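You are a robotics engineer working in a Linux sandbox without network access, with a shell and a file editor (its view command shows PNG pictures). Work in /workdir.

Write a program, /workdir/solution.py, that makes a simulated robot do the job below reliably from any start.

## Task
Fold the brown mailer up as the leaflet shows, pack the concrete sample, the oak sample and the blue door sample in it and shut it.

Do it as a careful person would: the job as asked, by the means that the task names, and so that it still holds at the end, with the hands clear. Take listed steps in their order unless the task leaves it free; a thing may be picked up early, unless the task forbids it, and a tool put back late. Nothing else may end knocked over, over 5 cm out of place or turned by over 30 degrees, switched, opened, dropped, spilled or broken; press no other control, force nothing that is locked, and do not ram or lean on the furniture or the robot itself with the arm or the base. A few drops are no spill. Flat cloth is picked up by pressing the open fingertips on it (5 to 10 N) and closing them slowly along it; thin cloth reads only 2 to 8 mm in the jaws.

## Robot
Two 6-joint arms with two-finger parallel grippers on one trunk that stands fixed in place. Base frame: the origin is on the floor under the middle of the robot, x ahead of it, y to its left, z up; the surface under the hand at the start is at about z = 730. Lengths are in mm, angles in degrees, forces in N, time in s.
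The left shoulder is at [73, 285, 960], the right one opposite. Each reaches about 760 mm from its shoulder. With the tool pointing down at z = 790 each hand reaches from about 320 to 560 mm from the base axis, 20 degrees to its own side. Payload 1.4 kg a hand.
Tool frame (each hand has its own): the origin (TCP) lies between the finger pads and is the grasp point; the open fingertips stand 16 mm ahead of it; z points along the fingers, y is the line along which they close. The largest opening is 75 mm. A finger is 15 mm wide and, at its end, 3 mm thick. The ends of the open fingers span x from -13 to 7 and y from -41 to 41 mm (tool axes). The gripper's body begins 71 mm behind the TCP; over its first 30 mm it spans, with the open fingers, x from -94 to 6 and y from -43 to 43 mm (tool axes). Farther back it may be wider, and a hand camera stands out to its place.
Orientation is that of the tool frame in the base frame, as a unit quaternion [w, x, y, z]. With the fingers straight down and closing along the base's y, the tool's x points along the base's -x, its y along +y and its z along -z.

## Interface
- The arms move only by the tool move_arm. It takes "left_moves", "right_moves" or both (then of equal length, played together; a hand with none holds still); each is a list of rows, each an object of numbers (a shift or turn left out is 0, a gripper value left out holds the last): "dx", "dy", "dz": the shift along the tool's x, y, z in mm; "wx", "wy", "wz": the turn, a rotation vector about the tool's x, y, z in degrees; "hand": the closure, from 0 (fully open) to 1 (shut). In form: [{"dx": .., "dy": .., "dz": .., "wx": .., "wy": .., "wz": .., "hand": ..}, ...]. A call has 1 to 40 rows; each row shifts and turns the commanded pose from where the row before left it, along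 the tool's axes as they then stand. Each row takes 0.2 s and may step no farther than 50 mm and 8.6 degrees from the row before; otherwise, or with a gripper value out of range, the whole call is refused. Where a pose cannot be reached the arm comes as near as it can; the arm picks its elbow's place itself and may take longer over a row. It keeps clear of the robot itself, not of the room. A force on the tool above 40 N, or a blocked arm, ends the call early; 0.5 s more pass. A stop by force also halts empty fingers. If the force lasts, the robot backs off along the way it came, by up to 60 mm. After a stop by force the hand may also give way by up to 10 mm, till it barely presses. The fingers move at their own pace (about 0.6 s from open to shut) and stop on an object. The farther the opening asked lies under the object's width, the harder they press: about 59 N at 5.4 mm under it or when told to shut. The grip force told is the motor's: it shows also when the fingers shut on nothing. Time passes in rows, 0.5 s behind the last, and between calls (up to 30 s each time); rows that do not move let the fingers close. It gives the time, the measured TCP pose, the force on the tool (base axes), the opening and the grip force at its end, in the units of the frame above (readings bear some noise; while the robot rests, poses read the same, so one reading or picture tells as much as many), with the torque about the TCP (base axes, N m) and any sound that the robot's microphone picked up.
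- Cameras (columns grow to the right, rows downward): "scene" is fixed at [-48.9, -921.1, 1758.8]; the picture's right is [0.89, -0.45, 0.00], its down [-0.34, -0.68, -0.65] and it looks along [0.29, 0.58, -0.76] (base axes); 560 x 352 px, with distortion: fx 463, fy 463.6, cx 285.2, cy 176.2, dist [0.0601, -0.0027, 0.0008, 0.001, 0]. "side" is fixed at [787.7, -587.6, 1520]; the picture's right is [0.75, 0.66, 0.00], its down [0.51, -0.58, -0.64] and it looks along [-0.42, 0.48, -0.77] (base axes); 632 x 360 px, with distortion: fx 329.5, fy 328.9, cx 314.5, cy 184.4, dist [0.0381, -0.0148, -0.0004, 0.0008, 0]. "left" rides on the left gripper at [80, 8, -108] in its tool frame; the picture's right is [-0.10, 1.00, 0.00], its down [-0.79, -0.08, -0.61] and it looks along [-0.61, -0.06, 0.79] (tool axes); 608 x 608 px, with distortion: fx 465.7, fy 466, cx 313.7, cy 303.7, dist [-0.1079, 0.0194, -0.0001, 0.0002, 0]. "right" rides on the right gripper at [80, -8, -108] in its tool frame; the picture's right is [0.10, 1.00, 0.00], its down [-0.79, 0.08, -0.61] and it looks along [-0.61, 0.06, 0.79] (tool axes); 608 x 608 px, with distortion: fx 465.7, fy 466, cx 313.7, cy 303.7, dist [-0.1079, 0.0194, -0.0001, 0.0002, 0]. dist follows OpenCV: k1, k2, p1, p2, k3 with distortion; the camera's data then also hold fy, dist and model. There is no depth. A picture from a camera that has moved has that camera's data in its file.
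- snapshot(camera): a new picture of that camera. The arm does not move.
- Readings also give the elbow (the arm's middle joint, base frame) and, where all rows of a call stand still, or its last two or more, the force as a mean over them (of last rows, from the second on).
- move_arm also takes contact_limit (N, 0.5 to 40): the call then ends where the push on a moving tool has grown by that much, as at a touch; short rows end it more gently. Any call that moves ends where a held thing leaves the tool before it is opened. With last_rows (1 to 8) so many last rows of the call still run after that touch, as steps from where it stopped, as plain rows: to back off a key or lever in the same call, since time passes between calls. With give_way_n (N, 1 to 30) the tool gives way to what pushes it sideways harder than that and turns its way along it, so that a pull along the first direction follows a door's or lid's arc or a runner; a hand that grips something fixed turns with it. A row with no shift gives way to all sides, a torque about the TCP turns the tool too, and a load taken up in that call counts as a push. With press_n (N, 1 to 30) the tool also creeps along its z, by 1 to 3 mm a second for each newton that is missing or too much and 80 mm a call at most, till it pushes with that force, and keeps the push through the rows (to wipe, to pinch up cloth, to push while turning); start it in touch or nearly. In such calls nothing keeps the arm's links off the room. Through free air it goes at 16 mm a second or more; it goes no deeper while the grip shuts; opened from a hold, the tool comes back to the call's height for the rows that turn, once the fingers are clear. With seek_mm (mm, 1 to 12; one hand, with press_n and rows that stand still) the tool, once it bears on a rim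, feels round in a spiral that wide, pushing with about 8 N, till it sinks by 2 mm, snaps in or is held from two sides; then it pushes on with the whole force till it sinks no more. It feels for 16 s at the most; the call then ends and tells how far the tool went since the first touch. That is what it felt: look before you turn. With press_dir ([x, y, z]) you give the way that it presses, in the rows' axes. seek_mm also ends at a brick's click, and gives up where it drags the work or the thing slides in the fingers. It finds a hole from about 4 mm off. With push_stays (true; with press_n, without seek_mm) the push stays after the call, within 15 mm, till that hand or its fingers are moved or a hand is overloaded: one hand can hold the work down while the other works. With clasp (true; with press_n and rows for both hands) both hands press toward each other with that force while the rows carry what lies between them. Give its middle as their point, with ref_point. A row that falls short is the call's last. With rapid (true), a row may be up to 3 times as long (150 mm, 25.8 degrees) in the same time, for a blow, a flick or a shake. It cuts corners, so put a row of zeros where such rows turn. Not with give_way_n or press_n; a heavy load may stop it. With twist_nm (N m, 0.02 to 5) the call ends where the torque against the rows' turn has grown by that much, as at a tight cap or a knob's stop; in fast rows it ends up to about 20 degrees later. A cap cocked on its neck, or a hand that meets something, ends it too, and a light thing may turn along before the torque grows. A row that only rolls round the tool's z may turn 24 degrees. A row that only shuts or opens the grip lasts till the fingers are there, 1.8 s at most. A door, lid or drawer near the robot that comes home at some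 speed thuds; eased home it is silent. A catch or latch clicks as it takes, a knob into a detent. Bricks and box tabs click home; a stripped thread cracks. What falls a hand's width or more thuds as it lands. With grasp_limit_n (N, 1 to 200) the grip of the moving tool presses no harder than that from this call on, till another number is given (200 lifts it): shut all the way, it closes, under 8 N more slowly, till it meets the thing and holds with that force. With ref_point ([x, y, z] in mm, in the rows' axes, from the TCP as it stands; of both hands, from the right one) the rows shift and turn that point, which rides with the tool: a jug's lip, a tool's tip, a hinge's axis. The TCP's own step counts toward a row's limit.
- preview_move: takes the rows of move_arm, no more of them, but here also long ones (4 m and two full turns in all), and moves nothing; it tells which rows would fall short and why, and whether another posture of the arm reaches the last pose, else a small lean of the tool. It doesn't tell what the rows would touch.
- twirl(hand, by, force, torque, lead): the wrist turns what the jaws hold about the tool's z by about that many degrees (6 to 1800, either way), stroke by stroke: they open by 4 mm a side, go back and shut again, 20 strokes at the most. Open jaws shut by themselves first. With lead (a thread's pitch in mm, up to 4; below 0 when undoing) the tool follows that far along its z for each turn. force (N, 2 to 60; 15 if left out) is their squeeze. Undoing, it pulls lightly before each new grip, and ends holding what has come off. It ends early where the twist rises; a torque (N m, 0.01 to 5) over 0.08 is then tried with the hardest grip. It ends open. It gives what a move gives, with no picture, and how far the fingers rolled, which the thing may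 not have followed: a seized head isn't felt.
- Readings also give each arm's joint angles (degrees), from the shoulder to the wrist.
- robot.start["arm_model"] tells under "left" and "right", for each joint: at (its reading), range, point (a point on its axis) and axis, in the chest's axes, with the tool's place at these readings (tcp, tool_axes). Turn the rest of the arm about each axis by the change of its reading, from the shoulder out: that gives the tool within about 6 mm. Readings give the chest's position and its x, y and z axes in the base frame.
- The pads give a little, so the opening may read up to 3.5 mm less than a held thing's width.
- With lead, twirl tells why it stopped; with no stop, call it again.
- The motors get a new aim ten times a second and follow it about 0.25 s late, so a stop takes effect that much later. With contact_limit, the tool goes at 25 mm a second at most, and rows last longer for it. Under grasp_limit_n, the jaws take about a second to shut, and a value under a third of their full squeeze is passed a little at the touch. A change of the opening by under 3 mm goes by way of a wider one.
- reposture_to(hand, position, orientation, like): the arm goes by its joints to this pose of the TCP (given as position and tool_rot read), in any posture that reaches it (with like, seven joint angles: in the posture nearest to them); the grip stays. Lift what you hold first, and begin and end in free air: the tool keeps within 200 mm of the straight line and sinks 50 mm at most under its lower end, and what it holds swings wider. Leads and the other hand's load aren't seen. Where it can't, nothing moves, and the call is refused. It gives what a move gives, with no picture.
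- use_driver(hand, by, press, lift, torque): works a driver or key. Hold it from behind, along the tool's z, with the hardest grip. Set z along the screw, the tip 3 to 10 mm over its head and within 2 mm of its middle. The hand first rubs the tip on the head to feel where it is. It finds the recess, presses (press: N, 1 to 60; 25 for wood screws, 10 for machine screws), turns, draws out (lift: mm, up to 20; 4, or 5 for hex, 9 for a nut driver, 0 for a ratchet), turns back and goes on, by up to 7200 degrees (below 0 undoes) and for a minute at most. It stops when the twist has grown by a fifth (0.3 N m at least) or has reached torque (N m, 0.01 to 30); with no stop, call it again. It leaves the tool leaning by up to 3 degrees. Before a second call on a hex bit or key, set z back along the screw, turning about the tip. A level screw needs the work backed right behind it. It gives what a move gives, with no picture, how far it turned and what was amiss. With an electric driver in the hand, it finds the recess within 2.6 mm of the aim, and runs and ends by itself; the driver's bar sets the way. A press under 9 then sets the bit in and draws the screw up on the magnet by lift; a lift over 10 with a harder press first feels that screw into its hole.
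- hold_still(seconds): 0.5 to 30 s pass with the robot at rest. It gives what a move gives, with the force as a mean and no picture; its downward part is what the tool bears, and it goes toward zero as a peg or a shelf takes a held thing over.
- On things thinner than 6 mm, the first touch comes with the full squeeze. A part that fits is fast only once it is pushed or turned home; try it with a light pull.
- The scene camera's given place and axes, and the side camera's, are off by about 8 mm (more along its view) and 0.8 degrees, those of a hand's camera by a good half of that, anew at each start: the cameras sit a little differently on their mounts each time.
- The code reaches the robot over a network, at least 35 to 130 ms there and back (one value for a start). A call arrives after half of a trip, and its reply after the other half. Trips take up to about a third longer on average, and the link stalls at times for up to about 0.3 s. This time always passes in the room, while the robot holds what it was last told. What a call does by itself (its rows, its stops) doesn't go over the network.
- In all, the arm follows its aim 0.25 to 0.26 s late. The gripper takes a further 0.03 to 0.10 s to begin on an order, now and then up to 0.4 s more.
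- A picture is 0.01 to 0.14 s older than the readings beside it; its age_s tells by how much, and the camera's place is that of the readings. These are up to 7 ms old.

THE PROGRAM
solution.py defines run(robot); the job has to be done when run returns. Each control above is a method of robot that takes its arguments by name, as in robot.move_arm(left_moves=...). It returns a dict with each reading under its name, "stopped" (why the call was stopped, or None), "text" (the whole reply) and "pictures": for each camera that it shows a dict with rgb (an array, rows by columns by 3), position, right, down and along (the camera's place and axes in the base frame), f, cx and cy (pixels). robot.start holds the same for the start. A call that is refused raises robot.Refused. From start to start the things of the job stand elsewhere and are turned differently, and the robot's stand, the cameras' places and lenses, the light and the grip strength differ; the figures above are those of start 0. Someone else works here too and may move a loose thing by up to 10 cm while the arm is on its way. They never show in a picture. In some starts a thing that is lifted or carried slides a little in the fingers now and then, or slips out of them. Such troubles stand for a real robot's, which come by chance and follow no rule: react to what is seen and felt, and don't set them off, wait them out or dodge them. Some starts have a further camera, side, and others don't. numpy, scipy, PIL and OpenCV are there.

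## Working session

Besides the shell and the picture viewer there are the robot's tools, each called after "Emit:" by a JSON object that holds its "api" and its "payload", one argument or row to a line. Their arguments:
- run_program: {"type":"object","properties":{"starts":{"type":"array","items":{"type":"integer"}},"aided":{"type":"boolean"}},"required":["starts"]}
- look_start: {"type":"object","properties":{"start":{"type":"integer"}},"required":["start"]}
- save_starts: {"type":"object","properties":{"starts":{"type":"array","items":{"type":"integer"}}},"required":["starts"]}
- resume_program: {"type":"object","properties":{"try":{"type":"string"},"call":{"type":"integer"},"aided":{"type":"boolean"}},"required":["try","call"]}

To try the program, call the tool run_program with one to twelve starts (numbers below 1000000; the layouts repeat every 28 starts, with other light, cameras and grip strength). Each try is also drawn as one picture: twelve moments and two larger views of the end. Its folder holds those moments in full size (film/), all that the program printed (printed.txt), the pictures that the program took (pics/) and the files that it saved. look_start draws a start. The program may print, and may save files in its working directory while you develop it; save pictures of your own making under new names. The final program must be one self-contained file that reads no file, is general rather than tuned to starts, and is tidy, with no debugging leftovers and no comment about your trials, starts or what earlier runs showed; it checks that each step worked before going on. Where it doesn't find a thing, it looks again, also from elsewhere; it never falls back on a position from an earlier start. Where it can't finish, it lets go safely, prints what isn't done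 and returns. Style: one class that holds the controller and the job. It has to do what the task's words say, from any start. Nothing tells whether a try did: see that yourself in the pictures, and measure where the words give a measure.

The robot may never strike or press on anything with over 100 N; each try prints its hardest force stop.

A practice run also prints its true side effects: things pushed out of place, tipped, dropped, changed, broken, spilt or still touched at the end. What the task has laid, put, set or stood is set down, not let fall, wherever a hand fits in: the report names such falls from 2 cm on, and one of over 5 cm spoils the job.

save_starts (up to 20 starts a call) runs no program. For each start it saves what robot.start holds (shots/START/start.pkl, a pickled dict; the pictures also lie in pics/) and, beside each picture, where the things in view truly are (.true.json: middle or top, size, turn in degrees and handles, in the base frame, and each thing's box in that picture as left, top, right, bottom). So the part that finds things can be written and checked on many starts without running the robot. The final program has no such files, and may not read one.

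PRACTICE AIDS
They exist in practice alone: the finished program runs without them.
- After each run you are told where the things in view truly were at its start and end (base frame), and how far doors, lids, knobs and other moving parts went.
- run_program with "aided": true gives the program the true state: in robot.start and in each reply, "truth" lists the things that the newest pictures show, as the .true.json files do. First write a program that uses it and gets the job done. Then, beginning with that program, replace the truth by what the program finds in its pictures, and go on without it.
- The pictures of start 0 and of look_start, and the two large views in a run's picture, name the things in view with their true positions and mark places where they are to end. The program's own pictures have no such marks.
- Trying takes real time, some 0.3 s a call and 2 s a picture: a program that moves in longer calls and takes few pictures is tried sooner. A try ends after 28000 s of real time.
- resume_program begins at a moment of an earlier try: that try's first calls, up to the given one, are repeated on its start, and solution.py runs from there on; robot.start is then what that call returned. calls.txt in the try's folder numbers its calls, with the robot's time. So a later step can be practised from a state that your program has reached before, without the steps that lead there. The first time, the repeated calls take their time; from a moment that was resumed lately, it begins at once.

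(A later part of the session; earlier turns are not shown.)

Emit:
{"api": "run_program", "payload": {
  "starts": [137,148,149,150,151,152,153,154,155,156,157,158],
  "aided": true
}}

```text
start 137: the program ran to its end; ended at 1069 s after 596 calls; force stops 0; side effects: none; picture: runs/082_start137/film.png
truly, at the start (base frame, mm): brown mailer middle [409.0, -272.0, 731.0], turned -156.0 degrees; concrete sample middle [289.0, 223.0, 738.0], turned 34.0 degrees; brown mailer inside top [410.0, -276.0, 733.0], turned -156.0 degrees; oak sample middle [318.0, 38.0, 738.0], turned -122.0 degrees; blue door sample middle [454.0, 40.0, 738.0], turned -79.0 degrees; brown mailer right front ear middle [253.0, -236.0, 731.0], turned to -0.0 degrees (shut 90.0, open 0.0); brown mailer front wall middle [369.0, -183.0, 731.0], turned to 0.0 degrees (shut 90.0, open 0.0); brown mailer right outer wall middle [281.0, -329.0, 731.0], turned to -0.0 degrees (shut 90.0, open 0.0); brown mailer right wall top middle [244.0, -346.0, 731.0], turned to 0.0 degrees (shut 90.0, open 0.0); brown mailer right inner wall middle [208.0, -361.0, 731.0], turned to 0.0 degrees (shut 90.0, open 0.0); brown mailer left front ear middle [486.0, -132.0, 731.0], turned to -0.0 degrees (shut 90.0, open 0.0); brown mailer right back ear middle [331.0, -413.0, 731.0], turned to 0.0 degrees (shut 90.0, open 0.0); brown mailer back wall middle [448.0, -362.0, 731.0], turned to -0.0 degrees (shut 90.0, open 0.0); brown mailer left outer wall middle [536.0, -216.0, 731.0], turned to 0.0 degrees (shut 90.0, open 0.0); spout bush middle [250.0, 375.0, 747.0], turned -90.0 degrees; spout trim ring middle [320.0, 375.0, 736.0], turned -90.0 degrees
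truly, at the end (base frame, mm): brown mailer middle [399.0, -35.0, 731.0], turned -92.0 degrees; concrete sample middle [395.0, -96.0, 741.0], turned 92.0 degrees; brown mailer inside top [403.0, -35.0, 733.0], turned -92.0 degrees; oak sample middle [402.0, 24.0, 741.0], turned -99.0 degrees; blue door sample middle [396.0, -37.0, 741.0], turned -93.0 degrees; brown mailer left wall top middle [402.0, 65.0, 805.0], turned to 82.3 degrees (shut 90.0, open 0.0); brown mailer left front ear middle [366.0, 66.0, 768.0], turned to 89.5 degrees (shut 90.0, open 0.0); brown mailer left lid wing middle [403.0, 56.0, 775.0], turned to 91.6 degrees (shut 90.0, open 0.0); brown mailer right wall top middle [396.0, -135.0, 805.0], turned to 82.7 degrees (shut 90.0, open 0.0); brown mailer left outer wall middle [402.0, 68.0, 768.0], turned to 89.7 degrees (shut 90.0, open 0.0); brown mailer left inner wall middle [402.0, 61.0, 769.0], turned to 97.1 degrees (shut 90.0, open 0.0); brown mailer lid middle [399.0, -35.0, 802.0], turned to 91.2 degrees (shut 90.0, open 0.0); brown mailer left back ear middle [435.0, 64.0, 766.0], turned to 89.6 degrees (shut 90.0, open 0.0); brown mailer front wall middle [336.0, -33.0, 768.0], turned to 86.4 degrees (shut 90.0, open 0.0); brown mailer right front ear middle [360.0, -134.0, 768.0], turned to 89.5 degrees (shut 90.0, open 0.0); brown mailer tuck flap middle [340.0, -33.0, 767.0], turned to 88.4 degrees (shut 90.0, open 0.0)
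truly, parts that move: brown mailer right front ear turns from 90 (shut) to 0 (open) degrees: -0 at the start, -26 to 150.7 on the way, 89.5 at the end; brown mailer front wall turns from 90 (shut) to 0 (open) degrees: 0 at the start, 0 to 146 on the way, 86.4 at the end; brown mailer right outer wall turns from 90 (shut) to 0 (open) degrees: -0 at the start, -0.1 to 90.4 on the way, 89.6 at the end; brown mailer right wall top turns from 90 (shut) to 0 (open) degrees: 0 at the start, -0.1 to 98.1 on the way, 82.7 at the end; brown mailer right inner wall turns from 90 (shut) to 0 (open) degrees: 0 at the start, -0.1 to 110.9 on the way, 96.7 at the end; brown mailer left front ear turns from 90 (shut) to 0 (open) degrees: -0 at the start, -26 to 149.6 on the way, 89.5 at the end; brown mailer right back ear turns from 90 (shut) to 0 (open) degrees: 0 at the start, -1.2 to 156.5 on the way, 89.6 at the end; brown mailer back wall turns from 90 (shut) to 0 (open) degrees: -0 at the start, -0 to 91.1 on the way, 91 at the end
The mailer is folded, packed and shut.
t1068 {'front': 86, 'Ro': 90, 'Rt': 83, 'Rfe': 90, 'Ri': 97, 'Lfe': 90, 'Rbe': 90, 'back': 91, 'Rw': 92, 'Lo': 90, 'Lt': 82, 'Li': 97, 'Lbe': 90, 'lid': 91, 'Lw': 92, 'tuck': 88}

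start 148: the program ran to its end; ended at 1071 s after 627 calls; force stops 1, the hardest at 40 N; side effects: none; picture: runs/082_start148/film.png
truly, at the start (base frame, mm): brown mailer middle [473.0, -187.0, 731.0], turned -122.0 degrees; concrete sample middle [351.0, 5.0, 738.0], turned 77.0 degrees; brown mailer inside top [476.0, -189.0, 733.0], turned -122.0 degrees; oak sample middle [605.0, 169.0, 738.0], turned -105.0 degrees; blue door sample middle [443.0, 97.0, 738.0], turned 97.0 degrees; brown mailer left front ear middle [457.0, -27.0, 731.0], turned to -0.0 degrees (shut 90.0, open 0.0); brown mailer right front ear middle [324.0, -245.0, 731.0], turned to -0.0 degrees (shut 90.0, open 0.0); brown mailer front wall middle [390.0, -136.0, 731.0], turned to 0.0 degrees (shut 90.0, open 0.0); spout trim ring middle [420.0, 325.0, 736.0], turned -90.0 degrees; brown mailer left outer wall middle [546.0, -67.0, 731.0], turned to 0.0 degrees (shut 90.0, open 0.0); brown mailer right outer wall middle [400.0, -306.0, 731.0], turned to -0.0 degrees (shut 90.0, open 0.0); brown mailer left wall top middle [567.0, -33.0, 731.0], turned to 0.0 degrees (shut 90.0, open 0.0); brown mailer left inner wall middle [587.0, 0.0, 731.0], turned to 0.0 degrees (shut 90.0, open 0.0); brown mailer right wall top middle [379.0, -340.0, 731.0], turned to 0.0 degrees (shut 90.0, open 0.0); soap nozzle middle [511.0, 311.0, 742.0], turned 80.0 degrees; brown mailer right inner wall middle [358.0, -373.0, 731.0], turned to 0.0 degrees (shut 90.0, open 0.0)
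truly, at the end (base frame, mm): brown mailer middle [390.0, -41.0, 731.0], turned -90.0 degrees; concrete sample middle [394.0, -103.0, 741.0], turned 95.0 degrees; brown mailer inside top [394.0, -41.0, 733.0], turned -90.0 degrees; oak sample middle [388.0, 18.0, 741.0], turned -94.0 degrees; blue door sample middle [385.0, -43.0, 741.0], turned 91.0 degrees; brown mailer left wall top middle [390.0, 59.0, 805.0], turned to 82.4 degrees (shut 90.0, open 0.0); brown mailer left front ear middle [354.0, 59.0, 768.0], turned to 89.5 degrees (shut 90.0, open 0.0); brown mailer left lid wing middle [391.0, 51.0, 775.0], turned to 91.0 degrees (shut 90.0, open 0.0); brown mailer right wall top middle [391.0, -141.0, 805.0], turned to 86.2 degrees (shut 90.0, open 0.0); brown mailer left outer wall middle [390.0, 62.0, 768.0], turned to 89.7 degrees (shut 90.0, open 0.0); brown mailer left inner wall middle [390.0, 55.0, 769.0], turned to 97.0 degrees (shut 90.0, open 0.0); brown mailer lid middle [391.0, -41.0, 802.0], turned to 91.2 degrees (shut 90.0, open 0.0); brown mailer left back ear middle [423.0, 59.0, 766.0], turned to 89.6 degrees (shut 90.0, open 0.0); brown mailer right front ear middle [355.0, -141.0, 768.0], turned to 89.5 degrees (shut 90.0, open 0.0); brown mailer front wall middle [327.0, -41.0, 768.0], turned to 86.2 degrees (shut 90.0, open 0.0); brown mailer tuck flap middle [331.0, -41.0, 767.0], turned to 88.4 degrees (shut 90.0, open 0.0)
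truly, parts that move: brown mailer left front ear turns from 90 (shut) to 0 (open) degrees: -0 at the start, -27.3 to 147.3 on the way, 89.5 at the end; brown mailer right front ear turns from 90 (shut) to 0 (open) degrees: -0 at the start, -27.3 to 150.8 on the way, 89.5 at the end; brown mailer front wall turns from 90 (shut) to 0 (open) degrees: 0 at the start, -0.1 to 146.4 on the way, 86.2 at the end; brown mailer left outer wall turns from 90 (shut) to 0 (open) degrees: 0 at the start, -0.1 to 90.3 on the way, 89.7 at the end; brown mailer right outer wall turns from 90 (shut) to 0 (open) degrees: -0 at the start, -0.9 to 90.3 on the way, 89.6 at the end; brown mailer left wall top turns from 90 (shut) to 0 (open) degrees: 0 at the start, -0.8 to 97.6 on the way, 82.4 at the end; brown mailer left inner wall turns from 90 (shut) to 0 (open) degrees: 0 at the start, 0 to 111.8 on the way, 97 at the end; brown mailer right wall top turns from 90 (shut) to 0 (open) degrees: 0 at the start, -0.1 to 98.3 on the way, 86.2 at the end
While I tried to move the samples out of the blank's way: the fingers missed the blue sample
While I tried to move the mailer: stopped in row 29 (right hand): the force on the tool passed its limit at 40 N (the readings are from after the stop); the commanded pose is now the measured one
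The mailer is folded, packed and shut.
t1071 {'Lfe': 90, 'front': 86, 'Lo': 90, 'Lt': 82, 'Li': 97, 'Rfe': 90, 'Ri': 93, 'Rt': 86, 'Ro': 90, 'Rbe': 90, 'Lbe': 90, 'back': 91, 'Lw': 91, 'Rw': 90, 'lid': 91, 'tuck': 88}

start 149: the program ran to its end; ended at 1249 s after 710 calls; force stops 0; side effects: none; picture: runs/082_start149/film.png
truly, at the start (base frame, mm): brown mailer middle [453.0, -313.0, 731.0], turned -128.0 degrees; concrete sample middle [411.0, 184.0, 738.0], turned -113.0 degrees; brown mailer inside top [456.0, -316.0, 733.0], turned -128.0 degrees; oak sample middle [325.0, 15.0, 738.0], turned -16.0 degrees; blue door sample middle [622.0, 63.0, 738.0], turned -163.0 degrees; soap pump middle [390.0, 425.0, 778.0], turned -90.0 degrees; soap pump flange middle [320.0, 425.0, 760.0], turned -90.0 degrees; swivel spout middle [509.0, 387.0, 842.0], turned 50.0 degrees; brown mailer front wall middle [376.0, -253.0, 731.0], turned to 0.0 degrees (shut 90.0, open 0.0); spout bush middle [300.0, 325.0, 747.0], turned -90.0 degrees; brown mailer right front ear middle [298.0, -354.0, 731.0], turned to -0.0 degrees (shut 90.0, open 0.0); spout trim ring middle [370.0, 325.0, 736.0], turned -90.0 degrees; brown mailer left front ear middle [456.0, -153.0, 731.0], turned to -0.0 degrees (shut 90.0, open 0.0); brown mailer right outer wall middle [366.0, -423.0, 731.0], turned to 0.0 degrees (shut 90.0, open 0.0); brown mailer right wall top middle [342.0, -455.0, 731.0], turned to 0.0 degrees (shut 90.0, open 0.0); soap nozzle middle [461.0, 311.0, 742.0], turned 80.0 degrees
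truly, at the end (base frame, mm): brown mailer middle [386.0, -42.0, 731.0], turned -90.0 degrees; concrete sample middle [384.0, -104.0, 741.0], turned -85.0 degrees; oak sample middle [381.0, 19.0, 741.0], turned 87.0 degrees; blue door sample middle [380.0, -43.0, 741.0], turned -91.0 degrees; brown mailer left wall top middle [386.0, 58.0, 805.0], turned to 81.8 degrees (shut 90.0, open 0.0); brown mailer left front ear middle [350.0, 58.0, 768.0], turned to 89.5 degrees (shut 90.0, open 0.0); brown mailer left lid wing middle [387.0, 51.0, 775.0], turned to 89.2 degrees (shut 90.0, open 0.0); brown mailer left outer wall middle [386.0, 62.0, 768.0], turned to 89.7 degrees (shut 90.0, open 0.0); brown mailer left inner wall middle [386.0, 55.0, 769.0], turned to 97.5 degrees (shut 90.0, open 0.0); brown mailer right wall top middle [386.0, -142.0, 805.0], turned to 87.0 degrees (shut 90.0, open 0.0); brown mailer lid middle [386.0, -42.0, 802.0], turned to 91.2 degrees (shut 90.0, open 0.0); brown mailer left back ear middle [419.0, 58.0, 766.0], turned to 89.6 degrees (shut 90.0, open 0.0); brown mailer right front ear middle [350.0, -142.0, 768.0], turned to 89.5 degrees (shut 90.0, open 0.0); brown mailer front wall middle [322.0, -42.0, 768.0], turned to 86.7 degrees (shut 90.0, open 0.0); brown mailer tuck flap middle [327.0, -42.0, 767.0], turned to 88.4 degrees (shut 90.0, open 0.0); brown mailer right outer wall middle [386.0, -145.0, 768.0], turned to 89.6 degrees (shut 90.0, open 0.0)
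truly, parts that move: brown mailer front wall turns from 90 (shut) to 0 (open) degrees: 0 at the start, -0.1 to 145.7 on the way, 86.7 at the end; brown mailer right front ear turns from 90 (shut) to 0 (open) degrees: -0 at the start, -25.1 to 152.2 on the way, 89.5 at the end; brown mailer left front ear turns from 90 (shut) to 0 (open) degrees: -0 at the start, -25.1 to 148.8 on the way, 89.5 at the end; brown mailer right outer wall turns from 90 (shut) to 0 (open) degrees: 0 at the start, -0.1 to 90.4 on the way, 89.6 at the end; brown mailer right wall top turns from 90 (shut) to 0 (open) degrees: 0 at the start, -0.1 to 98.2 on the way, 87 at the end; brown mailer left outer wall turns from 90 (shut) to 0 (open) degrees: 0 at the start, -0.1 to 90.4 on the way, 89.7 at the end; brown mailer back wall turns from 90 (shut) to 0 (open) degrees: -0 at the start, -0 to 91.1 on the way, 91 at the end; brown mailer right inner wall turns from 90 (shut) to 0 (open) degrees: 0 at the start, -0.1 to 112.1 on the way, 92.5 at the end
While I tried to move the samples out of the blank's way: stopped in row 8 (left hand): the held thing left the tool; the commanded pose is now the measured one
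While I tried to pack the samples: the fingers missed the blue sample
While I tried to pack the samples: stopped in row 10 (left hand): the held thing left the tool; the commanded pose is now the measured one
The mailer is folded, packed and shut.
t1248 {'front': 87, 'Rfe': 90, 'Lfe': 90, 'Ro': 90, 'Rt': 87, 'Lo': 90, 'back': 91, 'Ri': 92, 'Rbe': 90, 'Lt': 82, 'Lbe': 90, 'Li': 98, 'Lw': 89, 'lid': 91, 'Rw': 91, 'tuck': 88}

start 150: the program ran to its end; ended at 1103 s after 640 calls; force stops 0; side effects: none; picture: runs/082_start150/film.png
truly, at the start (base frame, mm): brown mailer middle [410.0, -211.0, 731.0], turned -44.0 degrees; concrete sample middle [250.0, 109.0, 738.0], turned -169.0 degrees; brown mailer inside top [413.0, -208.0, 733.0], turned -44.0 degrees; oak sample middle [262.0, 218.0, 738.0], turned 168.0 degrees; blue door sample middle [432.0, 133.0, 738.0], turned -149.0 degrees; brown mailer left outer wall middle [309.0, -114.0, 731.0], turned to 0.0 degrees (shut 90.0, open 0.0); brown mailer front wall middle [342.0, -281.0, 731.0], turned to 0.0 degrees (shut 90.0, open 0.0); brown mailer left front ear middle [251.0, -192.0, 731.0], turned to -0.0 degrees (shut 90.0, open 0.0); brown mailer left wall top middle [281.0, -86.0, 731.0], turned to 0.0 degrees (shut 90.0, open 0.0); brown mailer left back ear middle [385.0, -53.0, 731.0], turned to 0.0 degrees (shut 90.0, open 0.0); brown mailer back wall middle [478.0, -140.0, 731.0], turned to -0.0 degrees (shut 90.0, open 0.0); brown mailer left lid wing middle [459.0, 12.0, 731.0], turned to 0.0 degrees (shut 90.0, open 0.0); brown mailer left inner wall middle [253.0, -59.0, 731.0], turned to 0.0 degrees (shut 90.0, open 0.0); brown mailer right outer wall middle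 [511.0, -308.0, 731.0], turned to 0.0 degrees (shut 90.0, open 0.0); brown mailer right front ear middle [435.0, -369.0, 731.0], turned to -0.0 degrees (shut 90.0, open 0.0); brown mailer right back ear middle [569.0, -230.0, 731.0], turned to 0.0 degrees (shut 90.0, open 0.0)
truly, at the end (base frame, mm): brown mailer middle [391.0, -44.0, 731.0], turned -91.0 degrees; concrete sample middle [390.0, -101.0, 741.0], turned -87.0 degrees; brown mailer inside top [395.0, -44.0, 733.0], turned -91.0 degrees; oak sample middle [392.0, 17.0, 741.0], turned -96.0 degrees; blue door sample middle [389.0, -44.0, 741.0], turned -91.0 degrees; brown mailer left wall top middle [393.0, 56.0, 805.0], turned to 81.7 degrees (shut 90.0, open 0.0); brown mailer left front ear middle [357.0, 57.0, 768.0], turned to 89.5 degrees (shut 90.0, open 0.0); brown mailer right wall top middle [389.0, -144.0, 805.0], turned to 82.9 degrees (shut 90.0, open 0.0); brown mailer left lid wing middle [394.0, 48.0, 775.0], turned to 90.5 degrees (shut 90.0, open 0.0); brown mailer left outer wall middle [393.0, 60.0, 768.0], turned to 89.7 degrees (shut 90.0, open 0.0); brown mailer left inner wall middle [393.0, 53.0, 770.0], turned to 97.7 degrees (shut 90.0, open 0.0); brown mailer lid middle [391.0, -44.0, 802.0], turned to 91.2 degrees (shut 90.0, open 0.0); brown mailer left back ear middle [426.0, 56.0, 766.0], turned to 89.6 degrees (shut 90.0, open 0.0); brown mailer right front ear middle [353.0, -143.0, 768.0], turned to 89.5 degrees (shut 90.0, open 0.0); brown mailer front wall middle [327.0, -42.0, 768.0], turned to 86.3 degrees (shut 90.0, open 0.0); brown mailer tuck flap middle [332.0, -43.0, 767.0], turned to 88.4 degrees (shut 90.0, open 0.0)
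truly, parts that move: brown mailer left outer wall turns from 90 (shut) to 0 (open) degrees: 0 at the start, -0.1 to 90.4 on the way, 89.7 at the end; brown mailer front wall turns from 90 (shut) to 0 (open) degrees: 0 at the start, -0.1 to 144 on the way, 86.3 at the end; brown mailer left front ear turns from 90 (shut) to 0 (open) degrees: -0 at the start, -20.5 to 147.9 on the way, 89.5 at the end; brown mailer left wall top turns from 90 (shut) to 0 (open) degrees: 0 at the start, -0.8 to 94.6 on the way, 81.7 at the end; brown mailer left back ear turns from 90 (shut) to 0 (open) degrees: 0 at the start, -3.8 to 155.7 on the way, 89.6 at the end; brown mailer back wall turns from 90 (shut) to 0 (open) degrees: -0 at the start, -0.1 to 91.1 on the way, 91 at the end; brown mailer left lid wing turns from 90 (shut) to 0 (open) degrees: 0 at the start, -0.1 to 172 on the way, 90.5 at the end; brown mailer left inner wall turns from 90 (shut) to 0 (open) degrees: 0 at the start, 0 to 111.1 on the way, 97.7 at the end
While I tried to move the samples out of the blank's way: the fingers missed the blue sample
The mailer is folded, packed and shut.
t1103 {'Lbe': 90, 'Lw': 90, 'Li': 98, 'Lt': 82, 'Lo': 90, 'lid': 91, 'back': 91, 'front': 86, 'Lfe': 90, 'Rfe': 90, 'tuck': 88, 'Rw': 90, 'Rbe': 90, 'Ro': 90, 'Rt': 83, 'Ri': 96}

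start 151: the program ran to its end; ended at 1133 s after 657 calls; force stops 2, the hardest at 40 N; side effects: none; picture: runs/082_start151/film.png
truly, at the start (base frame, mm): brown mailer middle [477.0, -145.0, 731.0], turned -116.0 degrees; concrete sample middle [398.0, 241.0, 738.0], turned -155.0 degrees; brown mailer inside top [480.0, -147.0, 733.0], turned -116.0 degrees; oak sample middle [566.0, 195.0, 738.0], turned 126.0 degrees; blue door sample middle [710.0, 123.0, 738.0], turned -139.0 degrees; brown mailer front wall middle [389.0, -101.0, 731.0], turned to 0.0 degrees (shut 90.0, open 0.0); brown mailer right front ear middle [334.0, -216.0, 731.0], turned to -0.0 degrees (shut 90.0, open 0.0); soap pump flange middle [370.0, 425.0, 760.0], turned -90.0 degrees; brown mailer left front ear middle [447.0, 12.0, 731.0], turned to -0.0 degrees (shut 90.0, open 0.0); soap pump middle [440.0, 425.0, 778.0], turned -90.0 degrees; brown mailer right outer wall middle [415.0, -270.0, 731.0], turned to 0.0 degrees (shut 90.0, open 0.0); spout bush middle [350.0, 325.0, 747.0], turned -90.0 degrees; brown mailer right wall top middle [397.0, -306.0, 731.0], turned to 0.0 degrees (shut 90.0, open 0.0); brown mailer left outer wall middle [539.0, -20.0, 731.0], turned to 0.0 degrees (shut 90.0, open 0.0); swivel spout middle [559.0, 387.0, 842.0], turned 50.0 degrees; brown mailer right inner wall middle [379.0, -341.0, 731.0], turned to 0.0 degrees (shut 90.0, open 0.0)
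truly, at the end (base frame, mm): brown mailer middle [395.0, -46.0, 731.0], turned -90.0 degrees; concrete sample middle [393.0, -109.0, 741.0], turned -86.0 degrees; brown mailer inside top [399.0, -47.0, 733.0], turned -90.0 degrees; oak sample middle [394.0, 12.0, 741.0], turned 86.0 degrees; blue door sample middle [388.0, -49.0, 741.0], turned -90.0 degrees; brown mailer left wall top middle [395.0, 54.0, 805.0], turned to 82.4 degrees (shut 90.0, open 0.0); brown mailer left front ear middle [359.0, 54.0, 768.0], turned to 89.5 degrees (shut 90.0, open 0.0); brown mailer right wall top middle [394.0, -147.0, 805.0], turned to 88.4 degrees (shut 90.0, open 0.0); brown mailer left lid wing middle [396.0, 45.0, 775.0], turned to 90.9 degrees (shut 90.0, open 0.0); brown mailer left outer wall middle [395.0, 57.0, 768.0], turned to 89.7 degrees (shut 90.0, open 0.0); brown mailer left inner wall middle [395.0, 50.0, 769.0], turned to 97.0 degrees (shut 90.0, open 0.0); brown mailer lid middle [395.0, -46.0, 802.0], turned to 91.2 degrees (shut 90.0, open 0.0); brown mailer left back ear middle [428.0, 53.0, 766.0], turned to 89.6 degrees (shut 90.0, open 0.0); brown mailer right front ear middle [358.0, -146.0, 768.0], turned to 89.5 degrees (shut 90.0, open 0.0); brown mailer front wall middle [331.0, -46.0, 768.0], turned to 86.5 degrees (shut 90.0, open 0.0); brown mailer tuck flap middle [336.0, -46.0, 767.0], turned to 88.4 degrees (shut 90.0, open 0.0)
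truly, parts that move: brown mailer front wall turns from 90 (shut) to 0 (open) degrees: 0 at the start, 0 to 147.4 on the way, 86.5 at the end; brown mailer right front ear turns from 90 (shut) to 0 (open) degrees: -0 at the start, -28.6 to 152 on the way, 89.5 at the end; brown mailer left front ear turns from 90 (shut) to 0 (open) degrees: -0 at the start, -28.6 to 149 on the way, 89.5 at the end; brown mailer right outer wall turns from 90 (shut) to 0 (open) degrees: 0 at the start, -0.7 to 90.3 on the way, 89.6 at the end; brown mailer right wall top turns from 90 (shut) to 0 (open) degrees: 0 at the start, -0.1 to 98.2 on the way, 88.4 at the end; brown mailer left outer wall turns from 90 (shut) to 0 (open) degrees: 0 at the start, -0.1 to 90.3 on the way, 89.7 at the end; brown mailer right inner wall turns from 90 (shut) to 0 (open) degrees: 0 at the start, 0 to 111.4 on the way, 91 at the end; brown mailer back wall turns from 90 (shut) to 0 (open) degrees: -0 at the start, -0 to 91.1 on the way, 91 at the end
While I tried to move the samples out of the blank's way: the fingers missed the oak sample
While I tried to move the mailer: stopped in row 12 (right hand): the force on the tool passed its limit at 40 N (the readings are from after the stop); the commanded pose is now the measured one
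While I tried to move the mailer: stopped in row 30 (right hand): the force on the tool passed its limit at 40 N (the readings are from after the stop); the commanded pose is now the measured one
The mailer is folded, packed and shut.
t1132 {'front': 86, 'Rfe': 90, 'Lfe': 90, 'Ro': 90, 'Rt': 88, 'Lo': 90, 'Ri': 91, 'back': 91, 'Lt': 82, 'Rbe': 90, 'Li': 97, 'Lbe': 90, 'Lw': 91, 'Rw': 91, 'lid': 91, 'tuck': 88}

start 152: the program ran to its end; ended at 1119 s after 648 calls; force stops 0; side effects: none; picture: runs/082_start152/film.png
truly, at the start (base frame, mm): brown mailer middle [335.0, -283.0, 731.0], turned -57.0 degrees; concrete sample middle [533.0, 77.0, 738.0], turned 79.0 degrees; brown mailer inside top [338.0, -281.0, 733.0], turned -57.0 degrees; oak sample middle [390.0, 101.0, 738.0], turned 144.0 degrees; blue door sample middle [282.0, 113.0, 738.0], turned 60.0 degrees; brown mailer back wall middle [417.0, -229.0, 731.0], turned to -0.0 degrees (shut 90.0, open 0.0); brown mailer right outer wall middle [411.0, -400.0, 731.0], turned to 0.0 degrees (shut 90.0, open 0.0); brown mailer right back ear middle [486.0, -337.0, 731.0], turned to 0.0 degrees (shut 90.0, open 0.0); brown mailer front wall middle [253.0, -336.0, 731.0], turned to 0.0 degrees (shut 90.0, open 0.0); brown mailer right wall top middle [433.0, -434.0, 731.0], turned to 0.0 degrees (shut 90.0, open 0.0); brown mailer right front ear middle [323.0, -442.0, 731.0], turned to -0.0 degrees (shut 90.0, open 0.0); brown mailer lid middle [498.0, -177.0, 731.0], turned to -0.0 degrees (shut 90.0, open 0.0); brown mailer right lid wing middle [563.0, -277.0, 731.0], turned to 0.0 degrees (shut 90.0, open 0.0); brown mailer right inner wall middle [454.0, -467.0, 731.0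], turned to 0.0 degrees (shut 90.0, open 0.0); brown mailer left back ear middle [347.0, -123.0, 731.0], turned to 0.0 degrees (shut 90.0, open 0.0); brown mailer left outer wall middle [259.0, -165.0, 731.0], turned to 0.0 degrees (shut 90.0, open 0.0)
truly, at the end (base frame, mm): brown mailer middle [393.0, -40.0, 731.0], turned -91.0 degrees; concrete sample middle [387.0, -101.0, 741.0], turned 91.0 degrees; brown mailer inside top [397.0, -40.0, 733.0], turned -91.0 degrees; oak sample middle [390.0, 19.0, 741.0], turned 83.0 degrees; blue door sample middle [386.0, -40.0, 741.0], turned 89.0 degrees; brown mailer left wall top middle [394.0, 60.0, 805.0], turned to 81.3 degrees (shut 90.0, open 0.0); brown mailer left front ear middle [358.0, 61.0, 768.0], turned to 89.5 degrees (shut 90.0, open 0.0); brown mailer right wall top middle [392.0, -140.0, 805.0], turned to 81.8 degrees (shut 90.0, open 0.0); brown mailer left lid wing middle [395.0, 51.0, 775.0], turned to 91.9 degrees (shut 90.0, open 0.0); brown mailer left outer wall middle [394.0, 64.0, 768.0], turned to 89.7 degrees (shut 90.0, open 0.0); brown mailer left inner wall middle [394.0, 57.0, 770.0], turned to 98.0 degrees (shut 90.0, open 0.0); brown mailer lid middle [393.0, -40.0, 802.0], turned to 91.2 degrees (shut 90.0, open 0.0); brown mailer left back ear middle [427.0, 60.0, 766.0], turned to 89.6 degrees (shut 90.0, open 0.0); brown mailer right front ear middle [356.0, -139.0, 768.0], turned to 89.5 degrees (shut 90.0, open 0.0); brown mailer front wall middle [329.0, -39.0, 768.0], turned to 86.3 degrees (shut 90.0, open 0.0); brown mailer tuck flap middle [334.0, -39.0, 767.0], turned to 88.4 degrees (shut 90.0, open 0.0)
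truly, parts that move: brown mailer back wall turns from 90 (shut) to 0 (open) degrees: -0 at the start, -0.2 to 91.1 on the way, 91 at the end; brown mailer right outer wall turns from 90 (shut) to 0 (open) degrees: 0 at the start, -0.1 to 90.4 on the way, 89.7 at the end; brown mailer right back ear turns from 90 (shut) to 0 (open) degrees: 0 at the start, -1.3 to 153.1 on the way, 89.6 at the end; brown mailer front wall turns from 90 (shut) to 0 (open) degrees: 0 at the start, 0 to 147.2 on the way, 86.3 at the end; brown mailer right wall top turns from 90 (shut) to 0 (open) degrees: 0 at the start, -0.1 to 83.5 on the way, 81.8 at the end; brown mailer right front ear turns from 90 (shut) to 0 (open) degrees: -0 at the start, -27.9 to 152 on the way, 89.5 at the end; brown mailer lid turns from 90 (shut) to 0 (open) degrees: -0 at the start, -20.6 to 91.2 on the way, 91.2 at the end; brown mailer right lid wing turns from 90 (shut) to 0 (open) degrees: 0 at the start, 0 to 168.6 on the way, 89.2 at the end
The mailer is folded, packed and shut.
t1119 {'back': 91, 'Ro': 90, 'Rbe': 90, 'front': 86, 'Rt': 82, 'Rfe': 90, 'lid': 91, 'Rw': 89, 'Ri': 98, 'Lbe': 90, 'Lo': 90, 'Lfe': 90, 'Lt': 81, 'Lw': 92, 'Li': 98, 'tuck': 88}

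start 153: the program ran to its end; ended at 1064 s after 622 calls; force stops 0; side effects: none; picture: runs/082_start153/film.png
truly, at the start (base frame, mm): brown mailer middle [429.0, -192.0, 731.0], turned -70.0 degrees; concrete sample middle [605.0, 153.0, 738.0], turned -66.0 degrees; brown mailer inside top [433.0, -190.0, 733.0], turned -70.0 degrees; oak sample middle [341.0, 138.0, 738.0], turned 105.0 degrees; blue door sample middle [496.0, 288.0, 738.0], turned 1.0 degrees; brown mailer left inner wall middle [355.0, 15.0, 731.0], turned to 0.0 degrees (shut 90.0, open 0.0); brown mailer left wall top middle [368.0, -22.0, 731.0], turned to 0.0 degrees (shut 90.0, open 0.0); brown mailer left outer wall middle [382.0, -60.0, 731.0], turned to 0.0 degrees (shut 90.0, open 0.0); brown mailer left front ear middle [295.0, -104.0, 731.0], turned to -0.0 degrees (shut 90.0, open 0.0); brown mailer front wall middle [337.0, -225.0, 731.0], turned to 0.0 degrees (shut 90.0, open 0.0); brown mailer left back ear middle [477.0, -39.0, 731.0], turned to 0.0 degrees (shut 90.0, open 0.0); spout bush middle [300.0, 375.0, 747.0], turned -90.0 degrees; spout trim ring middle [370.0, 375.0, 736.0], turned -90.0 degrees; soap nozzle middle [461.0, 361.0, 742.0], turned 80.0 degrees; brown mailer left lid wing middle [572.0, -13.0, 731.0], turned to 0.0 degrees (shut 90.0, open 0.0); brown mailer right front ear middle [382.0, -344.0, 731.0], turned to -0.0 degrees (shut 90.0, open 0.0)
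truly, at the end (base frame, mm): brown mailer middle [391.0, -39.0, 731.0], turned -90.0 degrees; concrete sample middle [389.0, -98.0, 741.0], turned -87.0 degrees; brown mailer inside top [395.0, -39.0, 733.0], turned -90.0 degrees; oak sample middle [394.0, 23.0, 741.0], turned 86.0 degrees; blue door sample middle [386.0, -38.0, 741.0], turned -91.0 degrees; brown mailer left wall top middle [391.0, 62.0, 805.0], turned to 82.4 degrees (shut 90.0, open 0.0); brown mailer left front ear middle [355.0, 62.0, 768.0], turned to 89.5 degrees (shut 90.0, open 0.0); brown mailer left lid wing middle [392.0, 53.0, 775.0], turned to 91.0 degrees (shut 90.0, open 0.0); brown mailer left outer wall middle [391.0, 65.0, 768.0], turned to 89.7 degrees (shut 90.0, open 0.0); brown mailer left inner wall middle [391.0, 58.0, 769.0], turned to 97.0 degrees (shut 90.0, open 0.0); brown mailer right wall top middle [391.0, -139.0, 805.0], turned to 84.7 degrees (shut 90.0, open 0.0); brown mailer lid middle [391.0, -39.0, 802.0], turned to 91.2 degrees (shut 90.0, open 0.0); brown mailer left back ear middle [424.0, 61.0, 766.0], turned to 89.6 degrees (shut 90.0, open 0.0); brown mailer front wall middle [327.0, -38.0, 768.0], turned to 86.4 degrees (shut 90.0, open 0.0); brown mailer tuck flap middle [332.0, -38.0, 767.0], turned to 88.4 degrees (shut 90.0, open 0.0); brown mailer right front ear middle [355.0, -139.0, 768.0], turned to 89.5 degrees (shut 90.0, open 0.0)
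truly, parts that move: brown mailer left inner wall turns from 90 (shut) to 0 (open) degrees: 0 at the start, 0 to 112.2 on the way, 97 at the end; brown mailer left wall top turns from 90 (shut) to 0 (open) degrees: 0 at the start, -0.9 to 97.6 on the way, 82.4 at the end; brown mailer left outer wall turns from 90 (shut) to 0 (open) degrees: 0 at the start, -0.1 to 90.3 on the way, 89.7 at the end; brown mailer left front ear turns from 90 (shut) to 0 (open) degrees: -0 at the start, -26.3 to 149 on the way, 89.5 at the end; brown mailer front wall turns from 90 (shut) to 0 (open) degrees: 0 at the start, 0 to 146.1 on the way, 86.4 at the end; brown mailer left back ear turns from 90 (shut) to 0 (open) degrees: 0 at the start, -3.8 to 155.3 on the way, 89.6 at the end; brown mailer left lid wing turns from 90 (shut) to 0 (open) degrees: 0 at the start, 0 to 172 on the way, 91 at the end; brown mailer right front ear turns from 90 (shut) to 0 (open) degrees: -0 at the start, -26.3 to 149.7 on the way, 89.5 at the end
While I tried to move the samples out of the blank's way: stopped in row 7 (left hand): the held thing left the tool; the commanded pose is now the measured one
The mailer is folded, packed and shut.
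t1064 {'Li': 97, 'Lt': 82, 'Lo': 90, 'Lfe': 90, 'Lbe': 90, 'Lw': 91, 'front': 86, 'Rfe': 90, 'Ro': 90, 'Rt': 85, 'Ri': 95, 'back': 91, 'lid': 91, 'tuck': 88, 'Rbe': 90, 'Rw': 90}

start 154: the program ran to its end; ended at 1025 s after 588 calls; force stops 0; side effects: none; picture: runs/082_start154/film.png
truly, at the start (base frame, mm): brown mailer middle [370.0, -131.0, 731.0], turned -122.0 degrees; concrete sample middle [257.0, 238.0, 738.0], turned -25.0 degrees; brown mailer inside top [373.0, -133.0, 733.0], turned -122.0 degrees; oak sample middle [258.0, 79.0, 738.0], turned 138.0 degrees; blue door sample middle [491.0, 213.0, 738.0], turned 165.0 degrees; brown mailer front wall middle [287.0, -78.0, 731.0], turned to 0.0 degrees (shut 90.0, open 0.0); brown mailer left front ear middle [356.0, 29.0, 731.0], turned to -0.0 degrees (shut 90.0, open 0.0); brown mailer right front ear middle [220.0, -187.0, 731.0], turned to -0.0 degrees (shut 90.0, open 0.0); brown mailer left wall top middle [466.0, 21.0, 731.0], turned to 0.0 degrees (shut 90.0, open 0.0); brown mailer left inner wall middle [487.0, 55.0, 731.0], turned to 0.0 degrees (shut 90.0, open 0.0); brown mailer left outer wall middle [445.0, -12.0, 731.0], turned to 0.0 degrees (shut 90.0, open 0.0); brown mailer right outer wall middle [295.0, -249.0, 731.0], turned to 0.0 degrees (shut 90.0, open 0.0); brown mailer right wall top middle [274.0, -283.0, 731.0], turned to 0.0 degrees (shut 90.0, open 0.0); brown mailer back wall middle [453.0, -183.0, 731.0], turned to -0.0 degrees (shut 90.0, open 0.0); spout bush middle [250.0, 425.0, 747.0], turned -90.0 degrees; brown mailer right inner wall middle [253.0, -316.0, 731.0], turned to 0.0 degrees (shut 90.0, open 0.0)
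truly, at the end (base frame, mm): brown mailer middle [396.0, -41.0, 731.0], turned -90.0 degrees; concrete sample middle [393.0, -102.0, 741.0], turned -85.0 degrees; brown mailer inside top [400.0, -41.0, 733.0], turned -90.0 degrees; oak sample middle [393.0, 18.0, 741.0], turned -94.0 degrees; blue door sample middle [392.0, -43.0, 741.0], turned 89.0 degrees; brown mailer left wall top middle [396.0, 59.0, 805.0], turned to 81.8 degrees (shut 90.0, open 0.0); brown mailer left front ear middle [360.0, 59.0, 768.0], turned to 89.5 degrees (shut 90.0, open 0.0); brown mailer left lid wing middle [397.0, 51.0, 775.0], turned to 89.2 degrees (shut 90.0, open 0.0); brown mailer right wall top middle [396.0, -142.0, 805.0], turned to 82.7 degrees (shut 90.0, open 0.0); brown mailer left outer wall middle [396.0, 62.0, 768.0], turned to 89.7 degrees (shut 90.0, open 0.0); brown mailer left inner wall middle [396.0, 55.0, 769.0], turned to 97.5 degrees (shut 90.0, open 0.0); brown mailer lid middle [396.0, -41.0, 802.0], turned to 91.2 degrees (shut 90.0, open 0.0); brown mailer left back ear middle [429.0, 59.0, 766.0], turned to 89.6 degrees (shut 90.0, open 0.0); brown mailer right front ear middle [359.0, -141.0, 768.0], turned to 89.5 degrees (shut 90.0, open 0.0); brown mailer front wall middle [332.0, -41.0, 768.0], turned to 86.2 degrees (shut 90.0, open 0.0); brown mailer tuck flap middle [337.0, -41.0, 767.0], turned to 88.4 degrees (shut 90.0, open 0.0)
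truly, parts that move: brown mailer front wall turns from 90 (shut) to 0 (open) degrees: 0 at the start, -0.1 to 147.1 on the way, 86.2 at the end; brown mailer left front ear turns from 90 (shut) to 0 (open) degrees: -0 at the start, -27.9 to 150 on the way, 89.5 at the end; brown mailer right front ear turns from 90 (shut) to 0 (open) degrees: -0 at the start, -27.9 to 152.2 on the way, 89.5 at the end; brown mailer left wall top turns from 90 (shut) to 0 (open) degrees: 0 at the start, -0.9 to 96.6 on the way, 81.8 at the end; brown mailer left inner wall turns from 90 (shut) to 0 (open) degrees: 0 at the start, 0 to 111.9 on the way, 97.5 at the end; brown mailer left outer wall turns from 90 (shut) to 0 (open) degrees: 0 at the start, -0.1 to 90.3 on the way, 89.7 at the end; brown mailer right outer wall turns from 90 (shut) to 0 (open) degrees: 0 at the start, -0.1 to 90.3 on the way, 89.6 at the end; brown mailer right wall top turns from 90 (shut) to 0 (open) degrees: 0 at the start, -0.2 to 98 on the way, 82.7 at the end
The mailer is folded, packed and shut.
t1025 {'Lfe': 90, 'Lt': 82, 'Li': 98, 'Lo': 90, 'front': 86, 'Ri': 97, 'Rt': 83, 'Ro': 90, 'Rbe': 90, 'Rfe': 90, 'Rw': 90, 'back': 91, 'Lbe': 90, 'Lw': 89, 'lid': 91, 'tuck': 88}

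start 155: the program ran to its end; ended at 1044 s after 598 calls; force stops 1, the hardest at 40 N; side effects: none; picture: runs/082_start155/film.png
truly, at the start (base frame, mm): brown mailer middle [473.0, -152.0, 731.0], turned -127.0 degrees; concrete sample middle [298.0, 233.0, 738.0], turned 150.0 degrees; brown mailer inside top [476.0, -155.0, 733.0], turned -127.0 degrees; oak sample middle [405.0, 235.0, 738.0], turned 137.0 degrees; blue door sample middle [513.0, 235.0, 738.0], turned -104.0 degrees; brown mailer front wall middle [395.0, -93.0, 731.0], turned to 0.0 degrees (shut 90.0, open 0.0); brown mailer right front ear middle [319.0, -196.0, 731.0], turned to -0.0 degrees (shut 90.0, open 0.0); brown mailer left front ear middle [472.0, 8.0, 731.0], turned to -0.0 degrees (shut 90.0, open 0.0); brown mailer right outer wall middle [388.0, -264.0, 731.0], turned to -0.0 degrees (shut 90.0, open 0.0); brown mailer right wall top middle [364.0, -296.0, 731.0], turned to 0.0 degrees (shut 90.0, open 0.0); brown mailer left outer wall middle [557.0, -40.0, 731.0], turned to 0.0 degrees (shut 90.0, open 0.0); brown mailer right inner wall middle [341.0, -327.0, 731.0], turned to 0.0 degrees (shut 90.0, open 0.0); brown mailer back wall middle [551.0, -211.0, 731.0], turned to -0.0 degrees (shut 90.0, open 0.0); brown mailer right back ear middle [473.0, -312.0, 731.0], turned to 0.0 degrees (shut 90.0, open 0.0); brown mailer left wall top middle [581.0, -9.0, 731.0], turned to 0.0 degrees (shut 90.0, open 0.0); spout bush middle [300.0, 425.0, 747.0], turned -90.0 degrees
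truly, at the end (base frame, mm): brown mailer middle [388.0, -52.0, 731.0], turned -89.0 degrees; concrete sample middle [380.0, -112.0, 741.0], turned 87.0 degrees; brown mailer inside top [392.0, -52.0, 733.0], turned -89.0 degrees; oak sample middle [383.0, 4.0, 741.0], turned 88.0 degrees; blue door sample middle [383.0, -53.0, 741.0], turned -90.0 degrees; brown mailer left wall top middle [387.0, 48.0, 805.0], turned to 83.4 degrees (shut 90.0, open 0.0); brown mailer right wall top middle [389.0, -153.0, 805.0], turned to 84.6 degrees (shut 90.0, open 0.0); brown mailer left front ear middle [351.0, 47.0, 768.0], turned to 89.5 degrees (shut 90.0, open 0.0); brown mailer left lid wing middle [388.0, 39.0, 775.0], turned to 91.7 degrees (shut 90.0, open 0.0); brown mailer right front ear middle [353.0, -153.0, 768.0], turned to 89.5 degrees (shut 90.0, open 0.0); brown mailer left outer wall middle [387.0, 51.0, 768.0], turned to 89.7 degrees (shut 90.0, open 0.0); brown mailer left inner wall middle [387.0, 44.0, 769.0], turned to 96.0 degrees (shut 90.0, open 0.0); brown mailer lid middle [388.0, -52.0, 802.0], turned to 91.2 degrees (shut 90.0, open 0.0); brown mailer right lid wing middle [390.0, -145.0, 775.0], turned to 89.3 degrees (shut 90.0, open 0.0); brown mailer right outer wall middle [389.0, -156.0, 768.0], turned to 89.6 degrees (shut 90.0, open 0.0); brown mailer right inner wall middle [389.0, -149.0, 769.0], turned to 94.8 degrees (shut 90.0, open 0.0)
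truly, parts that move: brown mailer front wall turns from 90 (shut) to 0 (open) degrees: 0 at the start, 0 to 148.1 on the way, 86.4 at the end; brown mailer right front ear turns from 90 (shut) to 0 (open) degrees: -0 at the start, -31.9 to 156.5 on the way, 89.5 at the end; brown mailer left front ear turns from 90 (shut) to 0 (open) degrees: -0 at the start, -31.9 to 152.2 on the way, 89.5 at the end; brown mailer right outer wall turns from 90 (shut) to 0 (open) degrees: -0 at the start, -0.1 to 90.4 on the way, 89.6 at the end; brown mailer right wall top turns from 90 (shut) to 0 (open) degrees: 0 at the start, -0.2 to 99 on the way, 84.6 at the end; brown mailer left outer wall turns from 90 (shut) to 0 (open) degrees: 0 at the start, -0.1 to 90.4 on the way, 89.7 at the end; brown mailer right inner wall turns from 90 (shut) to 0 (open) degrees: 0 at the start, -0.1 to 111.1 on the way, 94.8 at the end; brown mailer back wall turns from 90 (shut) to 0 (open) degrees: -0 at the start, -0.1 to 91.1 on the way, 91 at the end
While I tried to move the mailer: stopped in row 32 (left hand): the force on the tool passed its limit at 40 N (the readings are from after the stop); the commanded pose is now the measured one
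The finger slipped off a flap's edge.
The mailer is folded, packed and shut.
t1044 {'front': 86, 'Rfe': 90, 'Lfe': 90, 'Ro': 90, 'Rt': 85, 'Lo': 90, 'Ri': 95, 'back': 91, 'Rbe': 90, 'Lt': 83, 'Li': 96, 'Rw': 89, 'Lbe': 90, 'lid': 91, 'tuck': 88, 'Lw': 92}

start 156: the program ran to its end; ended at 1157 s after 669 calls; force stops 0; side effects: none; picture: runs/082_start156/film.png
truly, at the start (base frame, mm): brown mailer middle [417.0, -233.0, 731.0], turned -141.0 degrees; concrete sample middle [399.0, 152.0, 738.0], turned -116.0 degrees; brown mailer inside top [419.0, -236.0, 733.0], turned -141.0 degrees; oak sample middle [641.0, 55.0, 738.0], turned -94.0 degrees; blue door sample middle [319.0, -27.0, 738.0], turned -175.0 degrees; brown mailer right outer wall middle [307.0, -320.0, 731.0], turned to 0.0 degrees (shut 90.0, open 0.0); brown mailer right front ear middle [257.0, -237.0, 731.0], turned to -0.0 degrees (shut 90.0, open 0.0); brown mailer right wall top middle [276.0, -345.0, 731.0], turned to 0.0 degrees (shut 90.0, open 0.0); brown mailer front wall middle [355.0, -157.0, 731.0], turned to 0.0 degrees (shut 90.0, open 0.0); brown mailer right back ear middle [377.0, -388.0, 731.0], turned to 0.0 degrees (shut 90.0, open 0.0); brown mailer right inner wall middle [246.0, -370.0, 731.0], turned to 0.0 degrees (shut 90.0, open 0.0); brown mailer back wall middle [478.0, -309.0, 731.0], turned to -0.0 degrees (shut 90.0, open 0.0); brown mailer right lid wing middle [445.0, -459.0, 731.0], turned to 0.0 degrees (shut 90.0, open 0.0); brown mailer left front ear middle [456.0, -78.0, 731.0], turned to -0.0 degrees (shut 90.0, open 0.0); brown mailer left outer wall middle [526.0, -145.0, 731.0], turned to 0.0 degrees (shut 90.0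, open 0.0); brown mailer lid middle [538.0, -385.0, 731.0], turned to -0.0 degrees (shut 90.0, open 0.0)
truly, at the end (base frame, mm): brown mailer middle [394.0, -43.0, 731.0], turned -90.0 degrees; concrete sample middle [392.0, -101.0, 741.0], turned -85.0 degrees; brown mailer inside top [398.0, -43.0, 733.0], turned -90.0 degrees; oak sample middle [392.0, 17.0, 741.0], turned -93.0 degrees; blue door sample middle [391.0, -43.0, 741.0], turned -90.0 degrees; brown mailer left wall top middle [394.0, 57.0, 805.0], turned to 82.6 degrees (shut 90.0, open 0.0); brown mailer left front ear middle [358.0, 57.0, 768.0], turned to 89.5 degrees (shut 90.0, open 0.0); brown mailer left lid wing middle [396.0, 48.0, 775.0], turned to 90.8 degrees (shut 90.0, open 0.0); brown mailer right wall top middle [394.0, -144.0, 805.0], turned to 84.8 degrees (shut 90.0, open 0.0); brown mailer left outer wall middle [394.0, 60.0, 768.0], turned to 89.7 degrees (shut 90.0, open 0.0); brown mailer left inner wall middle [394.0, 53.0, 769.0], turned to 96.8 degrees (shut 90.0, open 0.0); brown mailer lid middle [395.0, -43.0, 802.0], turned to 91.2 degrees (shut 90.0, open 0.0); brown mailer left back ear middle [428.0, 57.0, 766.0], turned to 89.6 degrees (shut 90.0, open 0.0); brown mailer right front ear middle [358.0, -144.0, 768.0], turned to 89.5 degrees (shut 90.0, open 0.0); brown mailer front wall middle [330.0, -43.0, 768.0], turned to 86.2 degrees (shut 90.0, open 0.0); brown mailer tuck flap middle [335.0, -43.0, 767.0], turned to 88.4 degrees (shut 90.0, open 0.0)
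truly, parts that move: brown mailer right outer wall turns from 90 (shut) to 0 (open) degrees: 0 at the start, -0.1 to 90.3 on the way, 89.6 at the end; brown mailer right front ear turns from 90 (shut) to 0 (open) degrees: -0 at the start, -25.3 to 151.5 on the way, 89.5 at the end; brown mailer right wall top turns from 90 (shut) to 0 (open) degrees: 0 at the start, -0.1 to 98.7 on the way, 84.8 at the end; brown mailer front wall turns from 90 (shut) to 0 (open) degrees: 0 at the start, -0.1 to 145.8 on the way, 86.2 at the end; brown mailer right back ear turns from 90 (shut) to 0 (open) degrees: 0 at the start, -1.3 to 152 on the way, 89.6 at the end; brown mailer right inner wall turns from 90 (shut) to 0 (open) degrees: 0 at the start, 0 to 111.1 on the way, 94.6 at the end; brown mailer back wall turns from 90 (shut) to 0 (open) degrees: -0 at the start, -0 to 91.1 on the way, 91 at the end; brown mailer right lid wing turns from 90 (shut) to 0 (open) degrees: 0 at the start, 0 to 170.9 on the way, 89.4 at the end
While I tried to move the samples out of the blank's way: the fingers missed the oak sample
The mailer is folded, packed and shut.
t1157 {'Ro': 90, 'Rfe': 90, 'Rt': 85, 'front': 86, 'Rbe': 90, 'Ri': 95, 'back': 91, 'Rw': 89, 'Lfe': 90, 'Lo': 90, 'lid': 91, 'Lt': 83, 'Li': 97, 'Lbe': 90, 'Lw': 91, 'tuck': 88}

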